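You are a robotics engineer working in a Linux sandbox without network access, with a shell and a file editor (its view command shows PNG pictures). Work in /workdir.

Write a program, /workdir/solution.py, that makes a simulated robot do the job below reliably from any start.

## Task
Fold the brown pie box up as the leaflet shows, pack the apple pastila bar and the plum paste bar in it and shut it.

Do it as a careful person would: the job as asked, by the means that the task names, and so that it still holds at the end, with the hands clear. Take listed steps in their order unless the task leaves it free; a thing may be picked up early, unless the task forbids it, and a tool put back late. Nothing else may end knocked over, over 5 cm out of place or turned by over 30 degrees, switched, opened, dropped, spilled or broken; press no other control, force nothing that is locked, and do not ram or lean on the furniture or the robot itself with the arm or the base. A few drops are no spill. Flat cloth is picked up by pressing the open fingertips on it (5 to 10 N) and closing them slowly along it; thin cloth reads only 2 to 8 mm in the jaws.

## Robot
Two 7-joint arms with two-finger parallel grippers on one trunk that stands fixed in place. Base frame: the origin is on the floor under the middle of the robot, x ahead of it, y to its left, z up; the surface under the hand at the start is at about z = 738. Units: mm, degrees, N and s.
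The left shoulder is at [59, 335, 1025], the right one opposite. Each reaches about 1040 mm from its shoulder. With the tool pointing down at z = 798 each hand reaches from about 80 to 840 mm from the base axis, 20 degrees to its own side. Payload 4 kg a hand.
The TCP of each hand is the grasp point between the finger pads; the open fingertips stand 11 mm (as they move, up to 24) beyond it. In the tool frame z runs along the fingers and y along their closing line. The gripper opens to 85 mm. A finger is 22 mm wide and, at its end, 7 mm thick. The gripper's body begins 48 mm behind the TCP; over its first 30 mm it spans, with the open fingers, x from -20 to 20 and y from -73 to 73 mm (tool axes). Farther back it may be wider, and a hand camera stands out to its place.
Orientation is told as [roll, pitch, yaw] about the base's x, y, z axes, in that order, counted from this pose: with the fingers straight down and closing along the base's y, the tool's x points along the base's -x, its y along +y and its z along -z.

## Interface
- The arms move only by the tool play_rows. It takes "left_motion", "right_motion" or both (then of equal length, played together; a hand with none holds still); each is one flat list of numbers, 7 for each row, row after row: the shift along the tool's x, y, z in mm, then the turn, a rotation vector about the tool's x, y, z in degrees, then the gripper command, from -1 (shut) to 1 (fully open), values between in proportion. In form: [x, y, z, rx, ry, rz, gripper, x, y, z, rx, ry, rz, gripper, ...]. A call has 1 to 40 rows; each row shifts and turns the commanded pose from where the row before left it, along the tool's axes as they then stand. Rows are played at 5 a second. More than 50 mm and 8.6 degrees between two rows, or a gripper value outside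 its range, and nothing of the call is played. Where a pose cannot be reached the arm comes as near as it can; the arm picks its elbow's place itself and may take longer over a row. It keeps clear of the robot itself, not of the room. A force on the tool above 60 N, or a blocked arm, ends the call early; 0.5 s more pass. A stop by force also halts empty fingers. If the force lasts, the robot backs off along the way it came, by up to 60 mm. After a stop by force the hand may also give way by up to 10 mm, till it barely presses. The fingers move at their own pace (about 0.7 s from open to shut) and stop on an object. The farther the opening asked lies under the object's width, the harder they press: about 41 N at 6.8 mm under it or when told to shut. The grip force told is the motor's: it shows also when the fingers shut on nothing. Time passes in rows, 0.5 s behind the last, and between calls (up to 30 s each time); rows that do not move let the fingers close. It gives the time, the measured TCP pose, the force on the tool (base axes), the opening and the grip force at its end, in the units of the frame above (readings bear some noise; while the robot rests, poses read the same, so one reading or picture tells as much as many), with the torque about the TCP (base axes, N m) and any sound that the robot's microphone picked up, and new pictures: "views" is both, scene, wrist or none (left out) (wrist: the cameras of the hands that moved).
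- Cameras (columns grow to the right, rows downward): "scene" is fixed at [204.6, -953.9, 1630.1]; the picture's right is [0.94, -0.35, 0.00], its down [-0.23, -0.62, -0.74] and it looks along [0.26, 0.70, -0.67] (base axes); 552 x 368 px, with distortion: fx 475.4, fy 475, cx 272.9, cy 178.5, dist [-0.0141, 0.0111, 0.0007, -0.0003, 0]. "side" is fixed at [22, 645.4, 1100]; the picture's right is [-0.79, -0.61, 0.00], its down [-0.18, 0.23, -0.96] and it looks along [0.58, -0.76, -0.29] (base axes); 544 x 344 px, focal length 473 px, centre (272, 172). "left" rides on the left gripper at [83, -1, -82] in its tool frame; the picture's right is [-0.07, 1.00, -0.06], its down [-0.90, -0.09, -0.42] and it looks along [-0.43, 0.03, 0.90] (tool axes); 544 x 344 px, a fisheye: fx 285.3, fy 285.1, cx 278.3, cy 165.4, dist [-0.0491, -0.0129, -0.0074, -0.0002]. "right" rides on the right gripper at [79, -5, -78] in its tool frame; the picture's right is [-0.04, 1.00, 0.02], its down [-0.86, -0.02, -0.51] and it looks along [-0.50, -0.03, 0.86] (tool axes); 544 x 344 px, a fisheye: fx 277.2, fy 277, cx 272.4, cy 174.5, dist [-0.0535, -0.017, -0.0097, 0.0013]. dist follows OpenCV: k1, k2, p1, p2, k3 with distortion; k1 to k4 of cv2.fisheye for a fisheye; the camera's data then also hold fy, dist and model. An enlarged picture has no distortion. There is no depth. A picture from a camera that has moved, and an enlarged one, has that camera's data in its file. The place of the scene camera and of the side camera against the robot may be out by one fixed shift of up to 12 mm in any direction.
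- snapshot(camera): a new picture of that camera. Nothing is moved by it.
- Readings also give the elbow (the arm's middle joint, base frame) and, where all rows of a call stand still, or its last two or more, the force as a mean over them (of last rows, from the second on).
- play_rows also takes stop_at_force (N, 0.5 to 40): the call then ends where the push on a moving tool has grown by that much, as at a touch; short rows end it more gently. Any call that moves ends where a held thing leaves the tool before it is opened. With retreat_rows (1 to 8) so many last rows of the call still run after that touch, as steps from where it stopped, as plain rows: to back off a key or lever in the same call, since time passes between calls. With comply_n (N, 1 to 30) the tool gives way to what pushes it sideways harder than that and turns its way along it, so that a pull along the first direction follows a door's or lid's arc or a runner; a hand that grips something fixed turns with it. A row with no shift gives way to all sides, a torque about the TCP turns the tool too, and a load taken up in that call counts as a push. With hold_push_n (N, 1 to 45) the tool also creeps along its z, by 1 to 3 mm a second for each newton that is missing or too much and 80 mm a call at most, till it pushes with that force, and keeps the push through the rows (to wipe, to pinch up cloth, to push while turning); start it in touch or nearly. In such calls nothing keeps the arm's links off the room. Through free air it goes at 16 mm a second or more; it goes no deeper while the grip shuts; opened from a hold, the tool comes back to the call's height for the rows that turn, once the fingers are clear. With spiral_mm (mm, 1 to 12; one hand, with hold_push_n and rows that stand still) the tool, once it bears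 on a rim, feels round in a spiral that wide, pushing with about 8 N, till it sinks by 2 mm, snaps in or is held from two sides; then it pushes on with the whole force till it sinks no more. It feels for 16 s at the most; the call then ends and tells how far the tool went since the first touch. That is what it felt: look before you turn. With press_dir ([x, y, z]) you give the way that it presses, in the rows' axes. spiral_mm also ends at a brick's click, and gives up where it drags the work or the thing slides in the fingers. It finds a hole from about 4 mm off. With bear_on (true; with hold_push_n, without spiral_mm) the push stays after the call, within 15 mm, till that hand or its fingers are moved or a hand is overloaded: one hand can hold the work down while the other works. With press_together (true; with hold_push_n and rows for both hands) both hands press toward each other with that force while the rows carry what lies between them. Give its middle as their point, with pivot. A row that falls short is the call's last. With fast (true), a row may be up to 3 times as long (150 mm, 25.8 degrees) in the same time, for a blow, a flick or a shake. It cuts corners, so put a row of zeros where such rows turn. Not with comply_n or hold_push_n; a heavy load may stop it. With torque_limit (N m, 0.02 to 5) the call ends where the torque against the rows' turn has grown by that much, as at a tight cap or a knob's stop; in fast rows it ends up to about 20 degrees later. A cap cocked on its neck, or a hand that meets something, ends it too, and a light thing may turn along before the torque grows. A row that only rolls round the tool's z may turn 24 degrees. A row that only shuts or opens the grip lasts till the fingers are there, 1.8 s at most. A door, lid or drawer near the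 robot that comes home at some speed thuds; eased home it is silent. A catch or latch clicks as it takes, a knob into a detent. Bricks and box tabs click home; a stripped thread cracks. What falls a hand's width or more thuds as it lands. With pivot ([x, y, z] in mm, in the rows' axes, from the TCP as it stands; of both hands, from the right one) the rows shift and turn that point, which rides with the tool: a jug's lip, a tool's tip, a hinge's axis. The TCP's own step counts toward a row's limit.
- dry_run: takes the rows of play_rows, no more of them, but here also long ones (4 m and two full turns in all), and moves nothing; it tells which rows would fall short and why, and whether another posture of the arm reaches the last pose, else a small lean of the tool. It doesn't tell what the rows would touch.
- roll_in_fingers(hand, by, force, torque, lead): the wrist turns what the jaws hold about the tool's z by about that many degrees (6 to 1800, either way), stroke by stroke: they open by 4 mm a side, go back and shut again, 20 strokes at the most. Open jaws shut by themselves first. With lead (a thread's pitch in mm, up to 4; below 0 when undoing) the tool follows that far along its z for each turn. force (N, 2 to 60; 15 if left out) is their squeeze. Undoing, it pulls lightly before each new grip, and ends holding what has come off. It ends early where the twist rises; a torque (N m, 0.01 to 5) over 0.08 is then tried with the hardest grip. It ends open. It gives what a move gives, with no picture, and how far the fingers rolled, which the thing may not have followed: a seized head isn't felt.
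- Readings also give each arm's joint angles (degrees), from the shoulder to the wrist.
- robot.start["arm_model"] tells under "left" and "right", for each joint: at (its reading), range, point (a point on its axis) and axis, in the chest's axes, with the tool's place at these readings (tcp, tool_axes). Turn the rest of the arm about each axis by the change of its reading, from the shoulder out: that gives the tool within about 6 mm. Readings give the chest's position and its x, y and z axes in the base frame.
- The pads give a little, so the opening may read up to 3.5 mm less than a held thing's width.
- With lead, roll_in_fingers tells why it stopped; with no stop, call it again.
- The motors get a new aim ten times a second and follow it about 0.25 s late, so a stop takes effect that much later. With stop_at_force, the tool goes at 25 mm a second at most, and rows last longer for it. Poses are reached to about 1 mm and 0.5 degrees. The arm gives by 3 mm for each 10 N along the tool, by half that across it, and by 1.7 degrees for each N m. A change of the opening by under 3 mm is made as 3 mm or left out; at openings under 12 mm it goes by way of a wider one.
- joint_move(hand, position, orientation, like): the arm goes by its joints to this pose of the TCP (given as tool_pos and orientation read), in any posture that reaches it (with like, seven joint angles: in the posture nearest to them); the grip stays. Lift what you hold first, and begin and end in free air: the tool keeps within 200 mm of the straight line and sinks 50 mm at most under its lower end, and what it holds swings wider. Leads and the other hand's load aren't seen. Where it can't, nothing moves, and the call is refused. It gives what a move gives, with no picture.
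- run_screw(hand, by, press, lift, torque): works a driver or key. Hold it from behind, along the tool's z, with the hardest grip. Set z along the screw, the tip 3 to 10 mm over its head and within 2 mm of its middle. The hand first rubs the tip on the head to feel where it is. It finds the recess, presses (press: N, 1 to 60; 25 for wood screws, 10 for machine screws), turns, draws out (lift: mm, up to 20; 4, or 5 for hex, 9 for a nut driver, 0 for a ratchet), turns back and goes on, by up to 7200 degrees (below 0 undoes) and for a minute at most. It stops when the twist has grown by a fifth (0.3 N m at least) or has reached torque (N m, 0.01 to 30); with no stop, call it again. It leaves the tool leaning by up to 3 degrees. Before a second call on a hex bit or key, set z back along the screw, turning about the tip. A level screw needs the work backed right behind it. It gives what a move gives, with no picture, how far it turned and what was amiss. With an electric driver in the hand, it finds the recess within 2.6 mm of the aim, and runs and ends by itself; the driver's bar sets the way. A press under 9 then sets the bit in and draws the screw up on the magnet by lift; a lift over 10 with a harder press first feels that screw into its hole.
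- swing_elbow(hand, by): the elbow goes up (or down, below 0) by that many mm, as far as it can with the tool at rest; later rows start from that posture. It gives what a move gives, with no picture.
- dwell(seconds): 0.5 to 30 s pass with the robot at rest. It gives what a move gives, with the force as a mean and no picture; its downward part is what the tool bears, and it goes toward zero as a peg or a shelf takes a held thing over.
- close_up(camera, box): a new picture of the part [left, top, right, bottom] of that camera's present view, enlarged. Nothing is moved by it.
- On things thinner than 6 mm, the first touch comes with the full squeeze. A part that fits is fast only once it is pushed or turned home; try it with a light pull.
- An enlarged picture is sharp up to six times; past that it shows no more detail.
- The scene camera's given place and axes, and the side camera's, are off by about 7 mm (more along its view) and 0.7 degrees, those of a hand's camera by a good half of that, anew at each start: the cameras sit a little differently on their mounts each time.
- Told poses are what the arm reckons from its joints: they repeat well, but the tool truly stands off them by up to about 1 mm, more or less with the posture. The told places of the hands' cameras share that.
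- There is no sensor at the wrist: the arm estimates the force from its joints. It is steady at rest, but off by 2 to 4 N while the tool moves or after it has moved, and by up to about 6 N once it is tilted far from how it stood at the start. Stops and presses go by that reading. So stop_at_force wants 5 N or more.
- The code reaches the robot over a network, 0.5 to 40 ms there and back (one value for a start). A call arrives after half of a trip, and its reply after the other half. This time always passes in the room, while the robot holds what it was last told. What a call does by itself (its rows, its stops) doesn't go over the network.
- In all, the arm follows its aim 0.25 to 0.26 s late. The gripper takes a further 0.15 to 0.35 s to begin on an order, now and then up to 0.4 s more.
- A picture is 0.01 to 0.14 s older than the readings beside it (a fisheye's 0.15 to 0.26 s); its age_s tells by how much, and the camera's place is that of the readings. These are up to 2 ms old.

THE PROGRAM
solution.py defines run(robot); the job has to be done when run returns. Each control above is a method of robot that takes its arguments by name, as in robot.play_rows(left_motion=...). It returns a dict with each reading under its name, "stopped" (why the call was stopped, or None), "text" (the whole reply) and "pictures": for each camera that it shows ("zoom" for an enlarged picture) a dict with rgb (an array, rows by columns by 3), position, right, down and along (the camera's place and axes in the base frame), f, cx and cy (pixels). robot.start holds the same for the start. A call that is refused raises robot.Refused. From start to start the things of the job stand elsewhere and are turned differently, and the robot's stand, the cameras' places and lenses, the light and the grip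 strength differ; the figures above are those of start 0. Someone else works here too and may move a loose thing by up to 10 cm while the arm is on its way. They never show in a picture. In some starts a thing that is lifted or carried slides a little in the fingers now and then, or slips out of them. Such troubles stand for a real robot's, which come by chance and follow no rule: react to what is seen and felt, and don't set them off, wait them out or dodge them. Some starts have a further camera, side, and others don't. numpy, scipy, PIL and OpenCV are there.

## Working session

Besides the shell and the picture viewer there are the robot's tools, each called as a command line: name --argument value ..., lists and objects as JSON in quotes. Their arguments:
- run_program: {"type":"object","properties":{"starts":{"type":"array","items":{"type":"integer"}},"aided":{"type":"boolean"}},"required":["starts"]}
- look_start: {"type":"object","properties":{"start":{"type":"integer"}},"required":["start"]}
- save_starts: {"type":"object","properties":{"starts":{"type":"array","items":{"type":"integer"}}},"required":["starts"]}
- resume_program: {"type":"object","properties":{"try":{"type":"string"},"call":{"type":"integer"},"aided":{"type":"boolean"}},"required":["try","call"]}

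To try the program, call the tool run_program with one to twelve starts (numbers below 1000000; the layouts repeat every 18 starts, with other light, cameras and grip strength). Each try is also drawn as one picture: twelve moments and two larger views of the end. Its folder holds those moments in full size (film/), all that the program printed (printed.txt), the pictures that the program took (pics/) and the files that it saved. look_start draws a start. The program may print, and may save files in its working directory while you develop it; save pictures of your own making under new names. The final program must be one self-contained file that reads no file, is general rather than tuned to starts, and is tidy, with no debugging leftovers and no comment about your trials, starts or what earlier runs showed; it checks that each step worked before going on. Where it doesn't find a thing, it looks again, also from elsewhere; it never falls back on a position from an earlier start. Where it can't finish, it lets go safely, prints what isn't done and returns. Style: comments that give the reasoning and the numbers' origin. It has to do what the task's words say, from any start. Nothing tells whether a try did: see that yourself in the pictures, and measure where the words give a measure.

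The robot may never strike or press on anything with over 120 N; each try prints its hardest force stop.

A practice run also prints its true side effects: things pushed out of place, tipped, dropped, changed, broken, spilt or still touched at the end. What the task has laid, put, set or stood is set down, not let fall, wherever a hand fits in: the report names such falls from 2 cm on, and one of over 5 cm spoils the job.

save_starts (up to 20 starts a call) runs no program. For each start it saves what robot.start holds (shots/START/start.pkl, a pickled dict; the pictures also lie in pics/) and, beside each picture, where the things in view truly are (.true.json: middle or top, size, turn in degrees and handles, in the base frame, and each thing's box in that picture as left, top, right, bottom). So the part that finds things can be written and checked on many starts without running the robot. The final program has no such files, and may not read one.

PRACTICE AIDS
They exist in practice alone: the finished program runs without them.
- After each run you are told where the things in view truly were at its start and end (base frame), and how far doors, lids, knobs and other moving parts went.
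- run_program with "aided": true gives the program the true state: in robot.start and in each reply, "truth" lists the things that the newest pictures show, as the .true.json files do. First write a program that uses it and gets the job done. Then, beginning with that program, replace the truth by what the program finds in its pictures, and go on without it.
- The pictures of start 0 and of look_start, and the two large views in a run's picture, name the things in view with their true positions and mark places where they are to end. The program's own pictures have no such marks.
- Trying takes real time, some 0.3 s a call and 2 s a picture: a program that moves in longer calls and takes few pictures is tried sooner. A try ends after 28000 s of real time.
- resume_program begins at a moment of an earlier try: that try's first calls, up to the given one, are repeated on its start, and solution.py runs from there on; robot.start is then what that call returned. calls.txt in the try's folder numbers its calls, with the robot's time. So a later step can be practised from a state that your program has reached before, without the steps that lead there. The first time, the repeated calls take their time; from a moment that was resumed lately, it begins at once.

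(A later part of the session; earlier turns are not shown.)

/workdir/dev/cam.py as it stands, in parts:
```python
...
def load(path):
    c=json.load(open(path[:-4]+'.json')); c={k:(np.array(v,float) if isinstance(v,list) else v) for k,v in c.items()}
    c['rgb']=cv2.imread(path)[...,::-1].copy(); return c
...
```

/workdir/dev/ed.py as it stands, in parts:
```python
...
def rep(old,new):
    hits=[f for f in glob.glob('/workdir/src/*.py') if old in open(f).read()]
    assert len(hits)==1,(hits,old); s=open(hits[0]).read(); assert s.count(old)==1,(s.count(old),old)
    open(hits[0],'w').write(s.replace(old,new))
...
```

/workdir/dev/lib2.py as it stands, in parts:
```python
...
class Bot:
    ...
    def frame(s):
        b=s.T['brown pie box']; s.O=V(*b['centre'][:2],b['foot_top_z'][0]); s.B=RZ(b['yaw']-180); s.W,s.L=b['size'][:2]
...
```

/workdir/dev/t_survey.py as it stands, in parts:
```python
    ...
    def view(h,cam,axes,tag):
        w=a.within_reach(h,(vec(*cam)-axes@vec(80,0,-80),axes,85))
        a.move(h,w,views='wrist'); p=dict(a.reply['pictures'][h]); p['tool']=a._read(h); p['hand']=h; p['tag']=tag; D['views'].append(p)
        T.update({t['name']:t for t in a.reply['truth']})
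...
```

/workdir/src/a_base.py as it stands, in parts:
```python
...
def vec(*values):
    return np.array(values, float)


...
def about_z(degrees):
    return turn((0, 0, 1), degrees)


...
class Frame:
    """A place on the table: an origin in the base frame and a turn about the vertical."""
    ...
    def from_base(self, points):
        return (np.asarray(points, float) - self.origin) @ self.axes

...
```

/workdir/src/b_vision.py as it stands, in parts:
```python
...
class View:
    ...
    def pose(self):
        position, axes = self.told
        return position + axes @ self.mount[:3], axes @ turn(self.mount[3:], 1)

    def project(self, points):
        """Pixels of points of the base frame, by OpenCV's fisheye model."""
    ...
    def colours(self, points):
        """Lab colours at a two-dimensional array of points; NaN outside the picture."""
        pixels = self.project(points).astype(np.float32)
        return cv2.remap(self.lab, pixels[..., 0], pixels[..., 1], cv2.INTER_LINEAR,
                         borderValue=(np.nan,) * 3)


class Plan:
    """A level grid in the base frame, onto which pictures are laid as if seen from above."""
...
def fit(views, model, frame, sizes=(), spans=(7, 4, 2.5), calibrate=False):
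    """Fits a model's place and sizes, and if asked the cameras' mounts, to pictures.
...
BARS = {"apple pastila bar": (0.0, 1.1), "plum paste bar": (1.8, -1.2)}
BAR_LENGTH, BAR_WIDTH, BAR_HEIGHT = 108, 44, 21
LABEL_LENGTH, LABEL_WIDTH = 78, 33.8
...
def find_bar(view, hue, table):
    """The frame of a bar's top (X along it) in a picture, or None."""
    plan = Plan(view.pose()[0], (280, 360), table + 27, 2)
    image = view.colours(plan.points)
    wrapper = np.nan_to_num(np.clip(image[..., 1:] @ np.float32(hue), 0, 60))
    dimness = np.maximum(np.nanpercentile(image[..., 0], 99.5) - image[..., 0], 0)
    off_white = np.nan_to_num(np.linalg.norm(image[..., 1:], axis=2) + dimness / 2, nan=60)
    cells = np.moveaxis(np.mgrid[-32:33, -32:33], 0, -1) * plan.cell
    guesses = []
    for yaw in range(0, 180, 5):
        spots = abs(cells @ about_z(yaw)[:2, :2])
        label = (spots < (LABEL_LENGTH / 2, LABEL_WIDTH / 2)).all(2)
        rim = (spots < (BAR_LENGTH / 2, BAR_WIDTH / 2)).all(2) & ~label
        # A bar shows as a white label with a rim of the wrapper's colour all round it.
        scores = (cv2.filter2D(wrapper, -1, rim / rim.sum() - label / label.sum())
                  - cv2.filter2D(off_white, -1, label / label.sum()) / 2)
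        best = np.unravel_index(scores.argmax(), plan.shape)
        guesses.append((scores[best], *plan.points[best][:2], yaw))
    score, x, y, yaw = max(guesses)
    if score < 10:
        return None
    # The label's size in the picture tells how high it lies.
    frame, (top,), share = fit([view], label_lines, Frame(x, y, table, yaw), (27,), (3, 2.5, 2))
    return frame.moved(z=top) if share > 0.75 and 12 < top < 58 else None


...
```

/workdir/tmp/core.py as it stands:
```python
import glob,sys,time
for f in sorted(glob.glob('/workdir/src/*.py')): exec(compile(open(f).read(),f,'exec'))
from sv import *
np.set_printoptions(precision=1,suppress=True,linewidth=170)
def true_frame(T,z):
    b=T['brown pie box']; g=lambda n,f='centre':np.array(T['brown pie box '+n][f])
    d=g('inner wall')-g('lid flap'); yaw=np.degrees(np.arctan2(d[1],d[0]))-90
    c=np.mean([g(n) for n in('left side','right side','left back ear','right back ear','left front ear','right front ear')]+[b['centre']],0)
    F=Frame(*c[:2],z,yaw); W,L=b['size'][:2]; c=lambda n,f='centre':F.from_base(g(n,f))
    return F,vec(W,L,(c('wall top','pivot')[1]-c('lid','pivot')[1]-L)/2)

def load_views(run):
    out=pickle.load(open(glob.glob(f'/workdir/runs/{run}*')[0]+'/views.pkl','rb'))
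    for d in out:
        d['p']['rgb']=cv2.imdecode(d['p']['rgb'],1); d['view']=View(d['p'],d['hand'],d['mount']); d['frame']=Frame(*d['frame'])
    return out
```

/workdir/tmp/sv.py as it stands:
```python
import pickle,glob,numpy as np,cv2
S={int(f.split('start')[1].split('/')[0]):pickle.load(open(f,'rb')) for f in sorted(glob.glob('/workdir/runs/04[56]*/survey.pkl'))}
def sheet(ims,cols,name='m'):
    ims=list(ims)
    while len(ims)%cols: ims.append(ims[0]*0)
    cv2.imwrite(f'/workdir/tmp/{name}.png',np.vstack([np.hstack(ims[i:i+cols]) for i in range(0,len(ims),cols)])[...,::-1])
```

```bash
cd /workdir; sed -n 380,712p src/c_job.py; cat dev/t_log.py; cat tmp/t4.py
```

```text
    def flap_grip(self, wall, angle, opening, away=0):
        point = (self.lid_point(wall, 0, self.blank.lid)
                 + (self.blank.flap - 24 + away) * backward(wall + angle))
        return tip(point, about_x(90 - wall - angle) @ tool(180), opening)

    def lid_push(self, wall, lid, part, into=0, tilt=0):
        """The shut fingers on the lid's outer face, `part` of its length from its crease."""
        angle = wall + lid
        point = self.lid_point(wall, lid, part * self.blank.lid) + (into - 1.5) * backward(angle + 90)
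        point[1] += np.clip(lid / 25, 0, 2)  # keeps the back wall pressed against the ears
        return tip(point, about_x(max(104 - angle, 35 + tilt)) @ tool(270), 0,
                   (11 if angle + tilt < 145 else -11, 0))

    def place_tray(self):
        """Slides the tray, held by its front wall, to where the lid has room."""
        blank, grip = self.blank, self.commanded("left")
        spots = rim_spots([(blank.side + 3, blank.back_end, blank.front + 3), blank.footprint(0)[2]],
                          30, 0)
        wrists = [("right", 0, blank.back_end - 230, 400), ("left", -70, blank.front - 110, 400)]
        goal = self.table.best_place(self.frame, spots + [(0, blank.front + 50, 45, 0)], wrists,
                                     (540, -130, -14))
        self.stroke("left", *[self.carried(grip, frame)
                              for frame in self.table.way(self.frame, goal, spots)], step=12, rest=2)
        self.frame = goal
        self.locate_lid()

    def crease_lid(self):
        """Creases the back wall, the wings and the flap while the left hand holds the tray."""
        blank, grip = self.blank, self.commanded("left")
        down = np.linspace(TILT, 0, 12)
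        sag = 34  # where the creased back wall stays under the lid's weight

        def both(tilts, waypoints):
            self.follow({"left": [self.tipped(grip, tilt) for tilt in tilts],
                         "right": [self.tipped(*pair) for pair in zip(waypoints, tilts)]})

        def tipped_wing(*state):
            return self.tipped(self.wing_grip(*state), TILT)

        def pinch(place, away, what):
            self.move("right", place(85, away), step=25)
            self.stroke("right", place(85, 0), step=25)
            self.follow({"right": [place(opening, 0) for opening in (60, 30, 0, 0, 0)]})
            if not 1.2 < self.width("right") < 6:
                raise Unfinished(what + " can't be pinched")

        self.move("right", tip((-110, blank.back_end - 35, 260), tool(180, 0, -62), 85))
        self.follow({"left": [self.tipped(grip, tilt) for tilt in down[::-1]]})
        pinch(lambda *jaws: tipped_wing(-1, -3, 0, *jaws), 110, "the lid")
        both(down, [self.wing_grip(-1, TILT - tilt, 0, 0) for tilt in down])
        self.follow({"right": [self.wing_grip(-1, wall, 0, 0) for wall in steps(TILT, 88, 12)]})
        both(down[::-1], [self.wing_grip(-1, wall, 0, 0) for wall in np.linspace(88, sag, 12)])
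        for side in -1, 1:
            if side == 1:
                pinch(lambda *jaws: tipped_wing(1, sag, 0, *jaws), 110, "a wing")
            self.follow({"right": [tipped_wing(side, sag, angle, 0) for angle in
                                   (*steps(0, 102, 14), *[102] * 18, *steps(102, 56, 7))]})
            self.jaws("right", 40)
            self.move("right", tipped_wing(side, sag, 56, 40, 110), step=25)
        # The flap is left half creased: springing against the front wall, it holds the lid shut.
        pinch(lambda *jaws: self.tipped(self.flap_grip(sag, 0, *jaws), TILT), 45, "the flap")
        states = steps((TILT, sag, 0), (0, 1, 100), 20)
        both(states[:, 0], [self.flap_grip(wall, angle, 0) for _, wall, angle in states])
        self.follow({"right": [self.flap_grip(1, angle, 0)
                               for angle in (*[100] * 12, *steps(100, 55, 7))]})
        self.jaws("right", 24)
        self.move("right", self.flap_grip(1, 55, 24, 70), step=20)

    def square_wing(self, side):
        """Lays a wing flat on the lid, from where it springs back to square."""
        crease = self.lid_point(0, 0, 78) + (side * self.blank.wing_crease, 0, 0)
        radius, give = self.blank.wing - 12, 17  # the lid swings aside by `give` under the push

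        def pad(out, z):
            return tip(crease + (side * out, 0, z), tool(90), 36, (0, -18 * side))

        def arc(*angles):
            return [pad(radius * cos(a) - give, radius * sin(a)) for a in angles]

        self.move("right", pad(radius + 10, 85))
        self.stroke("right", pad(radius + 10, radius - 5), step=15)
        self.stroke("right", pad(radius - 8, radius - 5), pad(4, radius),
                    *arc(90, 110, 130, 150, 170), pad(-radius - give, -1), step=5, rest=6)
        self.stroke("right", *arc(150, 120), pad(0, radius), pad(16, radius), step=8)
        self.move("right", pad(16, 85))

    def square_wings(self):
        for side in 1, -1:
            self.square_wing(side)

    def raise_back(self):
        """Creases the back wall for good and leaves the lid leaning open."""
        blank, grip = self.blank, self.commanded("left")
        down = np.linspace(TILT, 0, 12)
        position, axes, _ = under = self.tipped(self.lid_push(-2, 0, 0.46, -14, TILT), TILT)
        self.move("right", tip((-40, blank.back_end - 10, 130), tool(180, -10, -35), 0),
                  (position - (0.54 * blank.lid + blank.flap + 8) * axes[:, 2], axes, 0))
        self.follow({"left": [self.tipped(grip, tilt) for tilt in down[::-1]]})
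        self.stroke("right", under, self.tipped(self.lid_push(0, 0, 0.46, 0, TILT), TILT), step=20)
        self.follow({"left": [self.tipped(grip, tilt) for tilt in down], "right": [
            self.tipped(self.lid_push(1.2 * (TILT - tilt), 0.3 * (TILT - tilt), 0.46, 0, tilt), tilt)
            for tilt in down]})
        states = [*steps((1.2 * TILT, 0.3 * TILT, 0.46), (90, 22, 0.48), 16), *[(90, 22, 0.48)] * 24,
                  *steps((90, 22, 0.48), (24, 4, 0.48), 16)]
        self.follow({"right": [self.lid_push(*state) for state in states]})
        self.move("right", self.behind_lid())
        self.jaws("left", 30)
        self.move("left", self.shifted("left", (0, 0, 90)), step=20)

    def behind_lid(self):
        position, axes, opening = self.lid_push(24, 4, 0.48)
        return position + 150 * backward(30), axes, opening

    def locate_tray(self):
        return self.locate("left", self.blank.rim(), (0, 20, 270))

    # ------------------------------------------------------------------------ the bars

    def sight(self, name, view):
        """A bar's frame, with the origin in the middle of its top, if the picture shows it.

        Of its two ways round, that one is taken whose X points away from the left shoulder.
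        """
        bar = find_bar(view, BARS[name], self.frame.origin[2])
        if bar is None:
            return None
        out = bar.origin - SHOULDER["left"]
        middle = (np.degrees(np.arctan2(out[1], out[0])) * 3 + self.frame.yaw) / 4
        return Frame(*bar.origin, (bar.yaw - middle + 90) % 180 + middle - 90)

    def seek(self, name, bar=None):
        """Looks round for a bar, unless it has been sighted, and then at it from close by."""
        board = self.frame.from_base(self.board)
        eyes = [board + (*shift, 380) for shift in ((0, 0), (150, 0), (-130, 0), (0, 200), (0, -150))]
        for eye in eyes + [vec(20, 60, 330)] + eyes[:1]:
            bar = bar or self.sight(name, self.look("left", eye, tool(180, -24)))
            if bar:
                eye = self.frame.from_base(bar.to_base((0, 0, 110) + UPRIGHT @ EYE))
                bar = self.sight(name, self.look("left", eye, bar.axes @ UPRIGHT))
            if bar:
                return bar
        raise Unfinished(f"the {name} can't be found")

    def grip_gently(self):
        """Closes on a bar with about 3 N; gives the opening that does so, or None.

        Jaws that are stopped over a millimetre short of their aim squeeze with 20 N, which
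        dents the paste. They make no change under 3 mm, so each trial starts from wider.
        """
        for opening in np.arange(BAR_WIDTH + 1, BAR_WIDTH - 4, -0.4):
            self.follow({"left": [self.shifted("left", opening=opening + 3.5)] * 3
                         + [self.shifted("left", opening=opening)] * 4})
            if self.grip("left") >= 2.3:
                return opening
        return None

    def astride(self, bar, leans, rise, opening):
        """The jaws across a bar, their tips `rise` over its top."""
        axes = about_z(bar.yaw - self.frame.yaw) @ tool(180, *leans)
        return tip(self.frame.from_base(bar.origin) + (0, 0, rise), axes, BAR_WIDTH)[0], axes, opening

    def pick_bar(self, name, bar, leans):
        """Grips a bar if it still lies there; gives the opening that holds it, or None."""
        def at(rise, play):
            return self.astride(bar, leans, rise, BAR_WIDTH + play)

        now = self.sight(name, self.view_from("left", at(70, 12), at(25, 12)))
        if not (now and now.near(bar, 7, 4)):
            return None
        bar = now
        # Only the thin fingertips fit beside the other bar with room to spare. They centre
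        # the bar before the fingers go deeper.
        self.stroke("left", at(-4.5, 12), step=5)
        self.jaws("left", BAR_WIDTH + 3)
        self.stroke("left", at(-14, 3), step=4)
        return self.grip_gently()

    def lay_bar(self, bar, leans, opening, y):
        """Carries the gripped bar low over the table and the front wall, and sets it down."""
        def at(y, top):
            return self.astride(self.frame.moved(0, y, 0, top), (leans[0], 0), -14, opening)

        low, high = 40 + BAR_HEIGHT, self.blank.height + 14 + BAR_HEIGHT
        before_wall = self.blank.front + 50
        start = self.frame.from_base(bar.origin)
        if start[1] > before_wall + 20:
            way = [self.astride(bar, leans, low - start[2] - 14, opening), at(before_wall, low),
                   at(before_wall - 15, high)]
        else:
            way = [self.astride(bar, leans, high - start[2] - 14, opening)]
        view = self.view_from("left", *way, at(y, high), step=20)
        fit([view], self.blank.rim, self.frame, spans=(4, 2.5))
        if self.grip("left") > 0.8:
            self.stroke("left", at(y, 14 + BAR_HEIGHT), step=12)
            self.stroke("left", at(y, 3.5 + BAR_HEIGHT), step=3, rest=1)

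    def pack(self, name, y):
        """Lays a bar across the tray at Y = y, clear of where the wings will come down."""
        self.locate_tray()
        bar = None
        for _ in range(6):
            bar = self.seek(name, bar)
            leans = bar_leans(bar)
            opening = self.pick_bar(name, bar, leans)
            if opening:
                self.carrying = True
                self.lay_bar(bar, leans, opening, y)
                self.carrying = False
            self.jaws("left", BAR_WIDTH + 4)
            self.move("left", self.within_reach("left", self.shifted("left", (0, 0, 70))), step=15)
            bar = self.sight(name, self.locate_tray())
            if bar:
                miss = abs(self.frame.from_base(bar.origin) - (0, y, 3 + BAR_HEIGHT))
                room = max(4, self.blank.wing_crease - 7 - BAR_LENGTH / 2)
                if (miss < (room, 7, 8)).all() and abs(sin(bar.yaw - self.frame.yaw)) < sin(7):
                    return
        raise Unfinished(f"the {name} can't be laid in the box")

    def pack_apple_bar(self):
        """The knuckles don't fit next to the front wall, so this bar is pushed there."""
        front = self.blank.front
        self.pack("apple pastila bar", front - 72)

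        def behind_bar(y, z):
            return tip((0, y - BAR_WIDTH / 2, z), tool(270, -8), 40, (11, 0))

        self.move("left", behind_bar(front - 81, 90))
        self.stroke("left", behind_bar(front - 81, 12), step=15)
        self.stroke("left", behind_bar(front - 38, 12), behind_bar(front - 46, 12), step=4)
        self.move("left", behind_bar(front - 46, 100), step=20)

    def pack_plum_bar(self):
        front = self.blank.front
        self.pack("plum paste bar", min(front - 100, -20))

    # ------------------------------------------------------------------------ shutting

    def shut(self):
        """The right hand pushes the lid over while the left one tucks the flap in."""
        blank, front = self.blank, self.blank.front
        self.locate_tray()
        fence, horn = tool(90, 0, 55), tool(90, -12, 8)
        # The back wall is stiffer than the light tray's hold on the table: fence the tray in.
        self.move("left", tip((0, front + 40, 100), fence, 60),
                  tip((0, front + 14, 0.6 * blank.height), fence, 60, (11, 0)))
        self.stroke("left", tip((0, front + 3, 0.6 * blank.height), fence, 60, (11, 0)))
        # At these angles of the lid, the flap's edge is 20 mm over the rim and 16 mm under it.
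        ajar, entered = np.degrees(np.arccos((blank.flap + vec(20, -16)) / blank.lid))

        def push(wall, lid, into=0):
            return self.lid_push(wall, lid, np.interp(lid, (10, 60, 90), (0.46, 0.52, 0.6)), into)

        def flap_edge(lid, angle):
            return (self.lid_point(90, lid, blank.lid) + (0, 2, 0)
                    + blank.flap * backward(90 + lid + angle) + 1.5 * backward(lid + angle))

        def tuck(point):
            return tip(point, horn, 24, (11, 0))

        self.move("right", self.behind_lid(), self.lid_push(24, 4, 0.48))
        # The back wall has to stand before the lid bends far, or the wings meet the back ears.
        self.stroke("right", *[push(*state) for state in (
            (45, 10), (65, 15), (90, 25), (90, 45), (90, ajar))], step=5)
        self.move("left", tip((0, front + 60, 50), fence, 24),
                  tuck(flap_edge(ajar, 40) + (0, 20, -18)), step=20)
        self.stroke("left", *[tuck(flap_edge(ajar, angle) + (0, -2.5, -18))
                              for angle in steps(30, 102, 7)], step=4)
        z, lids = flap_edge(ajar, 102)[2] - 18, steps(ajar, entered, 10)
        self.follow({"left": [tuck((0, min(flap_edge(lid, 102)[1], front - 11), z)) for lid in lids],
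                     "right": [push(90, lid) for lid in lids]})
        self.move("left", tuck((0, front + 5, z + 5)), tuck((0, front + 60, z + 30)), step=8)
        self.stroke("right", push(90, 82), step=3)
        # Held down for some seconds, the lid's crease loses most of its spring.
        for depth in 1.5, 3, 4.5:
            self.stroke("right", push(90, 90), push(90, 90, depth), step=3, rest=30)
            self.move("right", push(90, 90, -5), push(90, 90, -150), step=10)
            self.park("right")
            self.robot.dwell(seconds=3)
            gap = self.lid_gap()
            self.park("left")
            if gap < 4:
                return
            self.move("right", push(90, 90, -150), push(90, 90, -min(gap, 80) - 15))
        raise Unfinished("the lid doesn't stay down")

    def lid_gap(self):
        """How far the lid's middle stands over the rim, by the parallax of its red apple."""
        views = [self.look("left", (-20, y, 270), self.frame.axes @ tool(180, -22))
                 for y in (0, 130)]
        top = self.frame.origin[2] + self.blank.height + 3
        apples = [find_apple(view, Plan(self.frame.origin, (60, 60), top, 1)) for view in views]
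        if any(apple is None for apple in apples):
            return np.inf
        eyes = [view.pose()[0] for view in views]
        rays = np.subtract(apples, eyes)
        parts = np.linalg.lstsq(np.c_[rays[0], -rays[1]], eyes[1] - eyes[0], rcond=None)[0]
        return (eyes[0] + parts[0] * rays[0])[2] - top

    def let_go(self):
        """Frees both hands from whatever they hold, and lifts them clear."""
        for hand in reversed(HANDS):
            try:
                if hand in self.bearing:
                    self.release(hand)
                if hand == "left" and self.carrying:
                    down = self.shifted(hand, (0, 0, 8 - self.tip_at(hand)[2]))
                    self.play({hand: self.route(hand, [down], 2)}, stop_at_force=5)
                self.jaws(hand, min(85, self.width(hand) + 10))
                self.move(hand, self.shifted(hand, -60 * self.commanded(hand)[1][:, 2]), step=15)
            except (Unfinished, self.robot.Refused) as trouble:
                print(f"The {hand} hand can't be lifted clear: {trouble}")


STEPS = [(Job.survey, "find the flat box"), (Job.place_blank, "hold it down"),
         (Job.fold_sides, "fold the side walls"), (Job.fold_ears, "fold the ears"),
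         (Job.raise_front, "raise the front wall"), (Job.roll_inner_wall, "roll the inner wall"),
         (Job.lock_tabs, "lock its tabs"),
         (Job.place_tray, "make room for the lid"), (Job.crease_lid, "crease the lid"),
         (Job.square_wings, "fold the wings"), (Job.raise_back, "raise the back wall"),
         (Job.pack_apple_bar, "pack the apple pastila bar"),
         (Job.pack_plum_bar, "pack the plum paste bar"), (Job.shut, "shut the box")]


def run(robot):
    job = Job(robot)
    for index, (step, _) in enumerate(STEPS):
        try:
            step(job)
        except (Unfinished, robot.Refused) as trouble:
            job.let_go()
            print(f"Stopped: {trouble}. Not done:", ", ".join(name for _, name in STEPS[index:]))
            return
    print("The box is folded, packed and shut.")
# ---- development wrapper: logs the truth, hides it from the job
import pickle,sys,zlib,base64,time,traceback
FROM=None; UNTIL=None; STATE=None
_SH={'right side':'ns','left side':'fs','right front ear':'nfe','left front ear':'ffe','right back ear':'nbe','left back ear':'fbe','front wall':'fw','wall top':'wt','inner wall':'iw','back wall':'bw','lid':'lid','right lid wing':'nw','left lid wing':'fwg','lid flap':'flap'}
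_f=lambda v:'['+' '.join(f'{x:.0f}' for x in v)+']'
def LOG(*a):
    with open('log.txt','a') as f: print(*a,file=f)
class Spy:
    def __init__(s,r):
        s.r=r; s.Refused=r.Refused; s.T={}; s.n=0; s.shown={}; s.pos={}; s.job=None; s.start=s.note(r.start); s.peak=0
    def note(s,r):
        r=dict(r)
        for t in r.pop('truth',None) or []: s.T[t['name']]=t
        return r
    def angles(s): return {v:s.T['brown pie box '+k]['now'] for k,v in _SH.items() if 'brown pie box '+k in s.T}
    def __getattr__(s,name):
        def call(**kw):
            r=s.note(getattr(s.r,name)(**kw)); s.n+=1; j=s.job; fr=sys._getframe(1)
            while fr.f_code.co_name in('play','follow','stroke','move','jaws','look','view_from','both'): fr=fr.f_back
            o=f"{s.n} {fr.f_code.co_name}+{fr.f_lineno-fr.f_code.co_firstlineno}"; old=j.reply; j.reply=r
            for h in HANDS:
                if h+'_motion' in kw: o+=f" | {h[0]} p{_f(j.tip_at(h))} e{_f(j.measured(h)[0]-j.commanded(h)[0])} F{_f(j.force(h))} g{j.width(h):.1f}/{j.grip(h):.0f}"
            j.reply=old; o+=' |'
            for k,a in s.angles().items():
                if abs(a-s.shown.get(k,0))>1.5: o+=f' {k}={a:.0f}'; s.shown[k]=a
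            for k,t in s.T.items():
                if k.startswith('brown pie box '): continue
                p=np.r_[j.frame.from_base(t['centre']),(t.get('yaw',0)-j.frame.yaw+90)%180-90,t.get('tilt',0)]; key=p if k[0]=='b' else np.r_[t['centre'],t.get('yaw',0)]
                if k in s.pos and abs(key-s.pos[k]).max()>1.6: o+=f' {k[:5]}{_f(p)}'; s.pos[k]=key
                s.pos.setdefault(k,key)
            extra=[l[:110] for l in r['text'].split('\n') if l and not l.startswith(('clock','left_','right_','chest','right joints','left joints','stops so far')) and 'as much as was asked' not in l]
            LOG(o,*extra); return r
        return call
_fit=fit
def fit(*a,**k):
    r=_fit(*a,**k); LOG('   fit',np.round(r[0].origin,1),round(r[0].yaw,1),np.round(r[1],1),round(r[2],2)); return r
_look=Job.view_from; VIEWS=[]
def view_from(self,*a,**k):
    v=_look(self,*a,**k); p=dict(self.reply['pictures'][v.hand]); p['rgb']=cv2.imencode('.png',p['rgb'])[1]
    VIEWS.append(dict(p=p,hand=v.hand,n=self.robot.n,step=self.robot.step,mount=v.mount,frame=(*self.frame.origin,self.frame.yaw),T=dict(self.robot.T),blank=self.blank and (2*self.blank.side,2*self.blank.front,self.blank.height))); return v
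Job.view_from=view_from
def _pack(x):
    if isinstance(x,(Frame,Blank,Table,Plan)): return ('@',type(x).__name__,{k:_pack(v.astype(np.int16) if k=='distance' else v) for k,v in vars(x).items() if k!='points'})
    return x
def _unpack(x):
    if isinstance(x,tuple) and len(x)==3 and isinstance(x[0],str) and x[0]=='@':
        o=object.__new__(globals()[x[1]]); vars(o).update({k:_unpack(v.astype(float) if k=='distance' else v) for k,v in x[2].items()}); return o
    return x
def run(robot):
    spy=Spy(robot); job=spy.job=Job(spy); states={}; names=[s.__name__ for s,_ in STEPS]; shown={}; out=[]
    if STATE:
        spy.n,st=pickle.loads(zlib.decompress(base64.b64decode(STATE))); vars(job).update({k:_unpack(v) for k,v in st.items()})
    try:
        for name in names[names.index(FROM or names[0]):names.index(UNTIL or names[-1])+1]:
            states[name]=(spy.n,pickle.loads(pickle.dumps({k:_pack(v) for k,v in vars(job).items() if k not in('robot','reply')}))); spy.step=name
            LOG('==',name); getattr(job,name)()
            if name=='survey': out.append(f'WLH{_f([2*job.blank.side,2*job.blank.front,job.blank.height])}')
            if name in('place_blank','place_tray'): out.append('@'+_f([*job.frame.origin[:2],job.frame.yaw]))
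            ch={k:a for k,a in spy.angles().items() if abs(a-shown.get(k,0))>3}; shown.update(ch)
            if ch: out.append(' '.join(f'{k}{a:.0f}' for k,a in ch.items()))
        out.append('DONE')
    except (Unfinished,robot.Refused) as e: out.append(f'FAILED {name} call {spy.n}: {e}')
    except Exception: out.append(traceback.format_exc()[-700:])
    print('; '.join(out)); pickle.dump(states,open('states.pkl','wb')); pickle.dump(VIEWS,open('views.pkl','wb'))
_gap=Job.lid_gap
def lid_gap(self):
    g=_gap(self); LOG('   gap',g); print('gap',round(g,1),end='; '); return g
Job.lid_gap=lid_gap
from core import *
import core,inspect
src=open('/workdir/src/b_vision.py').read(); s=src[src.index('def find_bar'):src.index('# ---------------------------------------------------------------------------- the table')]
exec(s.replace('    if score <','    global SC; SC=(score,x,y)\n    if score <'))
ims=[]
for run in sys.argv[1:]:
    o=[]
    for d in load_views(run):
        if not d['step'].startswith('pack'): continue
        name='apple pastila bar' if 'apple' in d['step'] else 'plum paste bar'; c=vec(*d['T'][name]['centre'])
        if c[2]-d['frame'].origin[2]>40: continue
        b=find_bar(d['view'],BARS[name],d['frame'].origin[2]); tray=abs(d['frame'].from_base(c)[1])<70
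        o.append(('T' if tray else '')+f'{SC[0]:.0f}'+('?' if np.hypot(*(c[:2]-SC[1:]))>15 else '')+(f'/{np.hypot(*(b.origin-c)[:2]):.0f}' if b else '/-'))
        if tray and SC[0]<16: ims.append(d['p']['rgb'])
    print(run,*o[:14])
if ims: sheet(ims[:2],2)
```

```bash
cd /workdir; cat tmp/core.py; ls runs | tail -40; for d in runs/05*; do [ -f $d/views.pkl ] && echo -n "$d "; done
```

```text
import glob,sys,time
for f in sorted(glob.glob('/workdir/src/*.py')): exec(compile(open(f).read(),f,'exec'))
from sv import *
np.set_printoptions(precision=1,suppress=True,linewidth=170)
def true_frame(T,z):
    b=T['brown pie box']; g=lambda n,f='centre':np.array(T['brown pie box '+n][f])
    d=g('inner wall')-g('lid flap'); yaw=np.degrees(np.arctan2(d[1],d[0]))-90
    c=np.mean([g(n) for n in('left side','right side','left back ear','right back ear','left front ear','right front ear')]+[b['centre']],0)
    F=Frame(*c[:2],z,yaw); W,L=b['size'][:2]; c=lambda n,f='centre':F.from_base(g(n,f))
    return F,vec(W,L,(c('wall top','pivot')[1]-c('lid','pivot')[1]-L)/2)

def load_views(run):
    out=pickle.load(open(glob.glob(f'/workdir/runs/{run}*')[0]+'/views.pkl','rb'))
    for d in out:
        d['p']['rgb']=cv2.imdecode(d['p']['rgb'],1); d['view']=View(d['p'],d['hand'],d['mount']); d['frame']=Frame(*d['frame'])
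    return out
041_start16
042_start16
044_start16
044_start34
045_start0
045_start4
045_start5
046_start10
046_start11
046_start13
046_start6
046_start7
046_start8
047_start16
047_start9
048_start16
049_start16
050_start0
050_start5
050_start9
051_start0
051_start5
051_start9
052_start9
053_start9
054_start9
055_start0
055_start1
055_start4
055_start5
055_start6
055_start7
056_start6
057_start6
058_start19
058_start20
058_start22
058_start25
058_start3
058_start8
runs/050_start0 runs/050_start5 runs/050_start9 runs/051_start0 runs/051_start5 runs/051_start9 runs/052_start9 runs/053_start9 runs/054_start9 runs/055_start0 runs/055_start1 runs/055_start4 runs/055_start5 runs/055_start6 runs/055_start7 runs/056_start6 runs/057_start6 runs/058_start19 runs/058_start20 runs/058_start22 runs/058_start25 runs/058_start3 runs/058_start8 
```

```bash
cd /workdir/tmp; cat > t5.py <<'EOF'
from core import *
from multiprocessing import Pool
def find2(view, hue, table):
    plan = Plan(view.pose()[0], (280, 360), table + 27, 2)
    image = view.colours(plan.points)
    # Shade scales Lab's a and b like L + 16
    chroma = image[..., 1:] * 96 / (image[..., :1] + 16)
    wrapper = np.nan_to_num(np.clip(chroma @ np.float32(hue), 0, 60))
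    dimness = np.maximum(np.nanpercentile(image[..., 0], 99.5) - image[..., 0], 0)
    off_white = np.nan_to_num(np.linalg.norm(chroma, axis=2) + dimness / 4, nan=60)
    cells = np.moveaxis(np.mgrid[-32:33, -32:33], 0, -1) * plan.cell
    guesses = []
    for yaw in range(0, 180, 5):
        spots = abs(cells @ about_z(yaw)[:2, :2])
        label = (spots < (LABEL_LENGTH / 2, LABEL_WIDTH / 2)).all(2)
        rim = (spots < (BAR_LENGTH / 2, BAR_WIDTH / 2)).all(2) & ~label
        scores = (cv2.filter2D(wrapper, -1, rim / rim.sum() - label / label.sum())
                  - cv2.filter2D(off_white, -1, label / label.sum()) / 2)
        best = np.unravel_index(scores.argmax(), plan.shape)
        guesses.append((scores[best], *plan.points[best][:2], yaw))
    score, x, y, yaw = max(guesses)
    try: frame, (top,), share = fit([view], label_lines, Frame(x, y, table, yaw), (27,), (3, 2.5, 2))
    except Exception as e: return score,vec(x,y),-1,0
    return score,frame.origin[:2],share,top
def job(run):
    cv2.setNumThreads(1); o=[]
    for i,d in enumerate(load_views(run)):
        if not d['step'].startswith(('pack','shut')): continue
        for name in BARS:
            if name not in d['T']: continue
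            c=vec(*d['T'][name]['centre'])
            if c[2]-d['frame'].origin[2]>40: continue
            s,p,sh,top=find2(d['view'],BARS[name],d['frame'].origin[2])
            px=d['view'].project(c); vis=30<px[0]<514 and 30<px[1]<314
            o.append((run,i,name[0],abs(d['frame'].from_base(c)[1])<70,vis,s,np.hypot(*(c[:2]-p)),sh,top,d['step']))
    return o
if __name__=='__main__':
    runs=[f.split('/')[-2] for f in sorted(glob.glob('/workdir/runs/05[1-9]*/views.pkl'))]
    R=sum(Pool(8).map(job,runs),[]); pickle.dump(R,open('t5.pkl','wb'))
    for nm in 'ap':
        for tray in (0,1):
            good=[r for r in R if r[2]==nm and r[3]==tray and r[6]<10]
            print(nm,tray,'right',len(good),'score',np.percentile([r[5] for r in good],(0,5,25,50)),'share',np.percentile([r[7] for r in good],(0,5,25,50)).round(2)*100)
        bad=[r for r in R if r[2]==nm and r[6]>=10]
        print(nm,'wrong',len(bad),'score',np.percentile([r[5] for r in bad],(50,90,100)))
        print([(r[0],r[1],int(r[3]),int(r[4]),round(r[5]),round(r[6]),round(r[7],2),round(r[8])) for r in bad if r[7]>0.65])
        print('missed',[(r[0],r[1],int(r[3]),round(r[5]),r[9]) for r in bad if r[4] and r[9]!='shut' and r[9][5]==nm])
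EOF
nproc; time python3 t5.py 2>&1 | tail -20
```

```text
2
a 0 right 45 score [ 4.9 24.  31.1 37.5] share [ 43. 100. 100. 100.]
a 1 right 64 score [ 7.7  8.7 17.2 23.6] share [ 43.  64.  89. 100.]
a wrong 57 score [ 6.8 11.7 22.7]
[('055_start0', 23, 1, 0, 3, 428, np.float64(0.75), 36), ('055_start1', 17, 0, 0, 16, 86, np.float64(0.68), 33), ('055_start5', 23, 1, 0, 5, 515, np.float64(0.68), 21), ('058_start25', 26, 1, 0, 4, 312, np.float64(0.71), 84), ('058_start3', 26, 1, 0, 8, 315, np.float64(0.68), 27)]
missed [('055_start0', 18, 0, 23, 'pack_apple_bar'), ('058_start3', 17, 0, 12, 'pack_apple_bar'), ('058_start8', 24, 1, 12, 'pack_apple_bar')]
p 0 right 109 score [19.8 35.5 45.3 48.8] share [ 57.  89. 100. 100.]
p 1 right 18 score [37.8 39.  40.7 42.7] share [100. 100. 100. 100.]
p wrong 41 score [ 1.3  4.6 41.1]
[('054_start9', 7, 1, 1, -6, 227, np.float64(0.68), 46), ('058_start19', 37, 0, 0, 41, 47, np.float64(0.93), 75), ('058_start3', 21, 0, 0, -9, 355, np.float64(0.68), 40)]
missed []
real	1m10.779s
user	2m11.441s
sys	0m2.011s
```

```bash
cd /workdir/tmp; cat > t6.py <<'EOF'
from core import *
R=pickle.load(open('t5.pkl','rb'))
L=[r for r in R if r[9][5:6]==r[2] and r[4] and (r[6]>10 or r[7]<0.8 or r[5]<10)]
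for r in L: print(r[0],r[1],r[2],int(r[3]),round(r[5]),round(r[6]),round(r[7],2),round(r[8]))
ims=[load_views(r[0])[r[1]]['p']['rgb'] for r in L]
sheet(ims[:9],3)
EOF
python3 t6.py; grep -n "def sheet" -A8 sv.py
```

```text
055_start0 18 a 0 23 34 0.65 23
057_start6 0 a 0 5 4 0.43 30
058_start3 17 a 0 12 42 0.64 8
058_start8 16 a 0 32 1 0.64 30
058_start8 24 a 1 12 12 0.57 9
3:def sheet(ims,cols,name='m'):
4-    ims=list(ims)
5-    while len(ims)%cols: ims.append(ims[0]*0)
6-    cv2.imwrite(f'/workdir/tmp/{name}.png',np.vstack([np.hstack(ims[i:i+cols]) for i in range(0,len(ims),cols)])[...,::-1])
```

View /workdir/tmp/m.png

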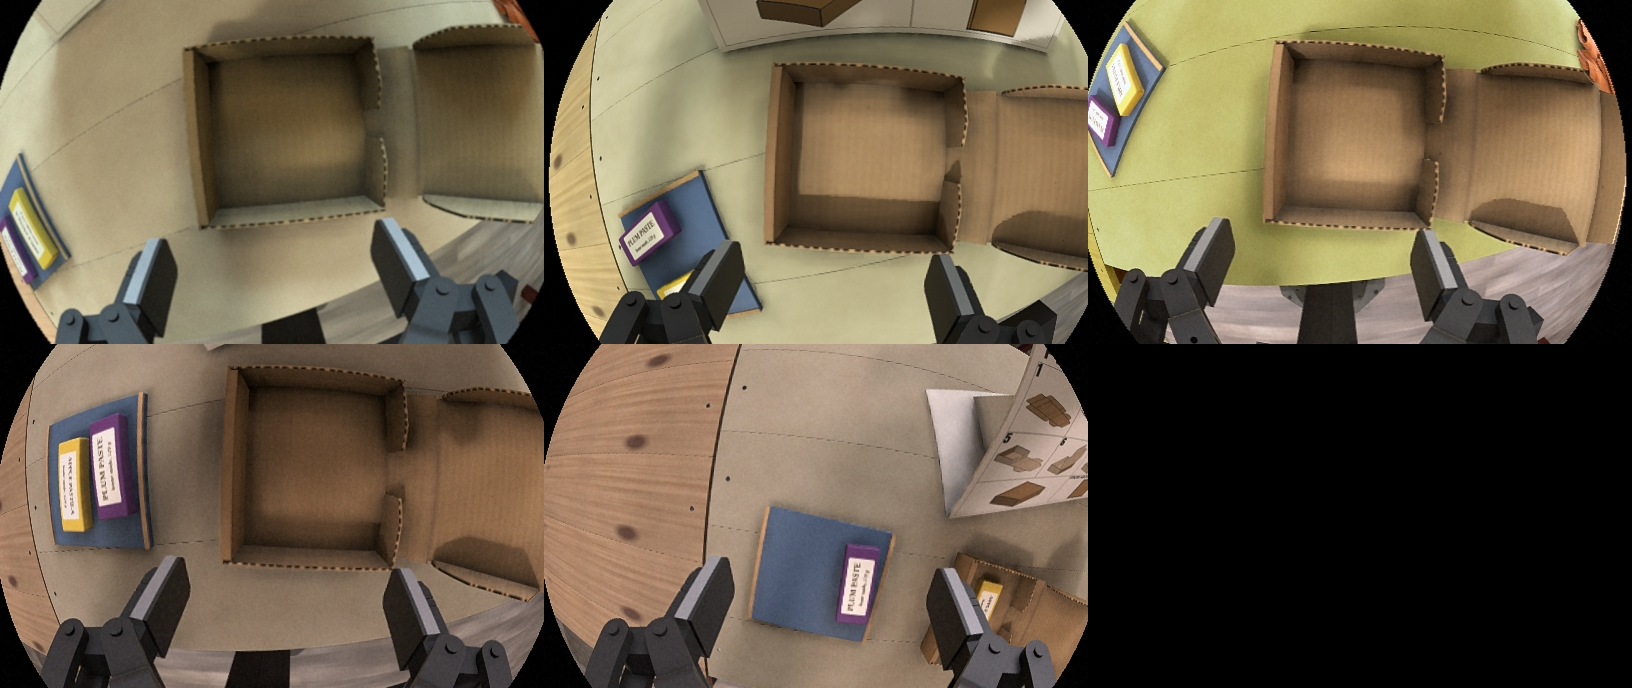

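```bash
cd /workdir; PYTHONPATH=dev python3 - <<'EOF'
from ed import *
rep('''    wrapper = np.nan_to_num(np.clip(image[..., 1:] @ np.float32(hue), 0, 60))
''','''    chroma = image[..., 1:] * 96 / (image[..., :1] + 16)  # shade scales a and b as it does L + 16
    wrapper = np.nan_to_num(np.clip(chroma @ np.float32(hue), 0, 60))
''')
rep('np.linalg.norm(image[..., 1:], axis=2) + dimness / 2, nan=60)','np.linalg.norm(chroma, axis=2) + dimness / 4, nan=60)')
rep('    if score < 10:\n','    if score < 5:\n')
rep('if share > 0.75 and 12 < top < 58','if share > 0.8 and 12 < top < 58')
EOF
cat dev/ed.py; awk '/== pack_apple/,0' runs/058_start19/log.txt | cut -c1-190 | head -90
```

```text
import glob
def rep(old,new):
    hits=[f for f in glob.glob('/workdir/src/*.py') if old in open(f).read()]
    assert len(hits)==1,(hits,old); s=open(hits[0]).read(); assert s.count(old)==1,(s.count(old),old)
    open(hits[0],'w').write(s.replace(old,new))
def between(a,b,new):
    """replaces from the start of a up to (not including) b"""
    f,=[f for f in glob.glob('/workdir/src/*.py') if a in open(f).read()]; s=open(f).read(); assert s.count(a)==1,a
    i=s.index(a); j=s.index(b,i) if b else len(s); open(f,'w').write(s[:i]+new+s[j:])
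== pack_apple_bar
176 locate+7 | l p[-48 20 159] e[-0 -0 0] F[0 1 0] g84.8/0 |
   fit [ 569.4 -124.7  740.7] -9.1 [] 0.86
   fit [ 569.4 -124.7  740.7] -9.1 [] 0.86
177 seek+5 | l p[-10 253 264] e[1 1 -1] F[1 1 -2] g84.8/0 | brown[1 -1 2 0 0]
   fit [724.8 135.6 740.7] 58.2 [30.9] 1.0
178 seek+8 | l p[104 285 129] e[-0 -0 -1] F[-1 -1 -0] g84.8/0 |
   fit [724.6 134.3 740.7] 57.9 [30.3] 1.0
179 pick_bar+5 | l p[113 281 58] e[0 1 0] F[0 -0 -0] g55.9/0 |
   fit [724.9 134.5 740.7] 58.2 [30.7] 1.0
180 pick_bar+11 | l p[112 280 28] e[-0 -1 -0] F[-0 -1 0] g55.9/0 |
181 pick_bar+12 | l p[113 280 27] e[-0 -1 -0] F[-0 -1 -0] g46.7/0 |
182 pick_bar+13 | l p[112 280 17] e[-0 -0 -0] F[0 -0 0] g46.7/0 |
183 grip_gently+7 | l p[112 280 17] e[-0 -0 -0] F[0 -0 0] g44.8/0 |
184 grip_gently+7 | l p[112 280 17] e[-0 -0 -0] F[0 -0 0] g44.8/0 |
185 grip_gently+7 | l p[112 280 17] e[-0 -0 -0] F[1 -0 0] g44.0/0 |
186 grip_gently+7 | l p[112 280 17] e[-0 -0 -0] F[0 -0 0] g44.0/0 |
187 grip_gently+7 | l p[112 280 17] e[-0 -0 -0] F[0 -0 0] g44.0/3 |
188 lay_bar+13 | l p[-1 10 71] e[-1 -0 0] F[0 0 -2] g44.0/3 | apple[1 10 75 0 0]
   fit [ 568.8 -125.4  740.7] -8.9 [] 0.78
189 lay_bar+16 | l p[-0 10 21] e[-0 0 -0] F[0 1 0] g44.0/3 | apple[2 10 24 -1 0]
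190 lay_bar+17 | l p[-0 11 10] e[-0 0 -1] F[0 0 -0] g44.0/4 | apple[2 11 14 -1 0]
191 pack+12 | l p[-0 10 11] e[-0 0 0] F[1 0 0] g48.1/0 |
192 pack+13 | l p[-1 11 81] e[-1 0 -0] F[-0 0 -2] g48.1/0 |
193 locate+7 | l p[-48 20 159] e[0 0 1] F[0 0 -1] g84.8/0 |
   fit [ 568.9 -125.2  740.7] -9.1 [] 0.91
   fit [ 568.9 -125.2  740.7] -9.1 [] 0.91
   fit [ 571.3 -113.9  740.7] 171.2 [22.6] 1.0
194 pack_apple_bar+8 | l p[0 -32 90] e[0 0 -0] F[-2 1 -0] g40.5/0 |
195 pack_apple_bar+9 | l p[0 -31 12] e[0 1 -0] F[-0 -0 0] g40.5/0 |
196 pack_apple_bar+10 | l p[1 3 12] e[1 0 -0] F[-1 1 0] g40.5/0 | bw=40 apple[2 44 14 0 0]
197 pack_apple_bar+11 | l p[-0 3 100] e[0 0 0] F[0 -0 -0] g40.5/0 |
== pack_plum_bar
198 locate+7 | l p[-48 19 159] e[0 -1 -0] F[0 0 -1] g84.8/0 |
   fit [ 569.3 -124.7  740.7] -9.0 [] 0.89
   fit [ 569.2 -124.7  740.7] -9.0 [] 0.88
199 seek+5 | l p[-11 254 263] e[-0 1 -1] F[-1 -0 -1] g84.8/0 |
   fit [766.   92.  740.7] 56.7 [35.3] 1.0
200 seek+8 | l p[100 264 135] e[0 0 0] F[-0 -0 0] g84.8/0 |
   fit [767.8  91.1 740.7] 56.7 [31.7] 1.0
201 pick_bar+5 | l p[161 244 59] e[-0 0 1] F[-1 1 0] g55.9/0 |
   fit [767.8  90.1 740.7] 56.6 [31.1] 1.0
202 pick_bar+11 | l p[163 243 29] e[1 0 0] F[-1 0 -0] g55.9/0 |
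203 pick_bar+12 | l p[163 243 28] e[1 0 1] F[-1 0 -1] g46.7/0 |
204 pick_bar+13 | l p[163 243 17] e[1 0 -0] F[-0 -0 1] g46.7/0 |
205 grip_gently+7 | l p[163 243 18] e[1 0 0] F[-0 -0 1] g46.7/0 |
206 grip_gently+7 | l p[163 243 18] e[1 0 0] F[-0 -0 1] g44.8/3 |
207 lay_bar+13 | l p[2 -21 71] e[1 -1 -0] F[1 1 -1] g44.0/0 |
   fit [ 569.3 -124.5  740.7] -9.4 [] 0.6
208 pack+12 | l p[1 -20 71] e[0 0 0] F[1 1 -0] g48.1/0 |
209 pack+13 | l p[1 -20 141] e[0 0 -0] F[-1 1 -2] g48.1/0 |
210 locate+7 | l p[-48 20 159] e[0 -0 1] F[0 -1 -0] g84.8/0 |
   fit [ 569.2 -125.   740.7] -8.9 [] 0.89
   fit [ 569.2 -125.   740.7] -8.9 [] 0.89
   fit [764.3  90.2 740.7] 57.1 [32.6] 1.0
211 seek+8 | l p[100 261 131] e[0 -1 -1] F[-1 -0 -1] g84.8/0 |
   fit [768.1  90.1 740.7] 56.9 [31.8] 1.0
212 pick_bar+5 | l p[162 243 59] e[0 0 0] F[-0 -0 -2] g55.9/0 |
   fit [768.1  90.  740.7] 56.9 [31.] 1.0
213 pick_bar+11 | l p[163 243 28] e[0 -0 -1] F[0 -0 -1] g55.9/0 |
214 pick_bar+12 | l p[163 243 26] e[1 -0 -1] F[0 -1 -1] g46.7/0 |
215 pick_bar+13 | l p[164 243 17] e[1 -0 -0] F[-1 0 -0] g46.7/0 |
216 grip_gently+7 | l p[163 243 17] e[1 -0 -0] F[-1 0 -0] g46.7/0 |
217 grip_gently+7 | l p[164 243 17] e[1 -0 -0] F[-1 0 -0] g44.8/3 |
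218 lay_bar+13 | l p[1 -21 70] e[1 -1 -1] F[-1 1 -1] g44.0/0 |
   fit [ 569.4 -124.5  740.7] -9.4 [] 0.64
219 pack+12 | l p[0 -21 71] e[-0 0 0] F[-0 1 -1] g48.1/0 |
220 pack+13 | l p[-0 -21 141] e[-0 0 0] F[-0 1 -2] g48.1/0 |
221 locate+7 | l p[-48 21 158] e[-0 1 -0] F[0 0 -1] g84.8/0 |
   fit [ 568.8 -124.8  740.7] -9.0 [] 0.89
   fit [ 568.8 -124.8  740.7] -9.0 [] 0.9
   fit [763.7  89.8 740.7] 56.4 [32.4] 1.0
222 seek+8 | l p[101 260 132] e[0 -1 1] F[-0 -1 -0] g84.8/0 |
   fit [767.9  89.9 740.7] 56.3 [32.6] 1.0
223 pick_bar+5 | l p[162 242 59] e[-0 -0 -0] F[-1 0 -1] g55.9/0 |
   fit [767.8  89.7 740.7] 56.4 [30.9] 1.0
224 pick_bar+11 | l p[163 242 28] e[0 -0 -1] F[-1 0 0] g55.9/0 |
225 pick_bar+12 | l p[163 242 27] e[0 -1 1] F[-1 0 -1] g46.7/0 |
226 pick_bar+13 | l p[163 242 17] e[0 -1 0] F[-1 -1 0] g46.7/0 |
227 grip_gently+7 | l p[163 242 18] e[0 -1 1] F[-0 -1 0] g44.8/3 |
228 lay_bar+13 | l p[-0 -21 72] e[-0 -1 1] F[0 2 -0] g44.0/0 |
   fit [ 569.2 -124.4  740.7] -9.4 [] 0.66
229 pack+12 | l p[-0 -21 72] e[-0 0 0] F[0 2 -0] g48.1/0 |
230 pack+13 | l p[-1 -20 142] e[-0 0 -0] F[-0 0 -2] g48.1/0 |
231 locate+7 | l p[-48 21 158] e[0 1 -0] F[0 0 -1] g84.8/0 |
   fit [ 569.1 -124.9  740.7] -8.9 [] 0.91
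   fit [ 569.1 -124.9  740.7] -8.9 [] 0.9
   fit [734.8  58.2 740.7] 56.5 [74.9] 0.93
232 seek+5 | l p[-9 253 265] e[1 -0 0] F[-1 1 -1] g84.8/0 |
   fit [766.2  90.8 740.7] 56.6 [37.3] 1.0
```

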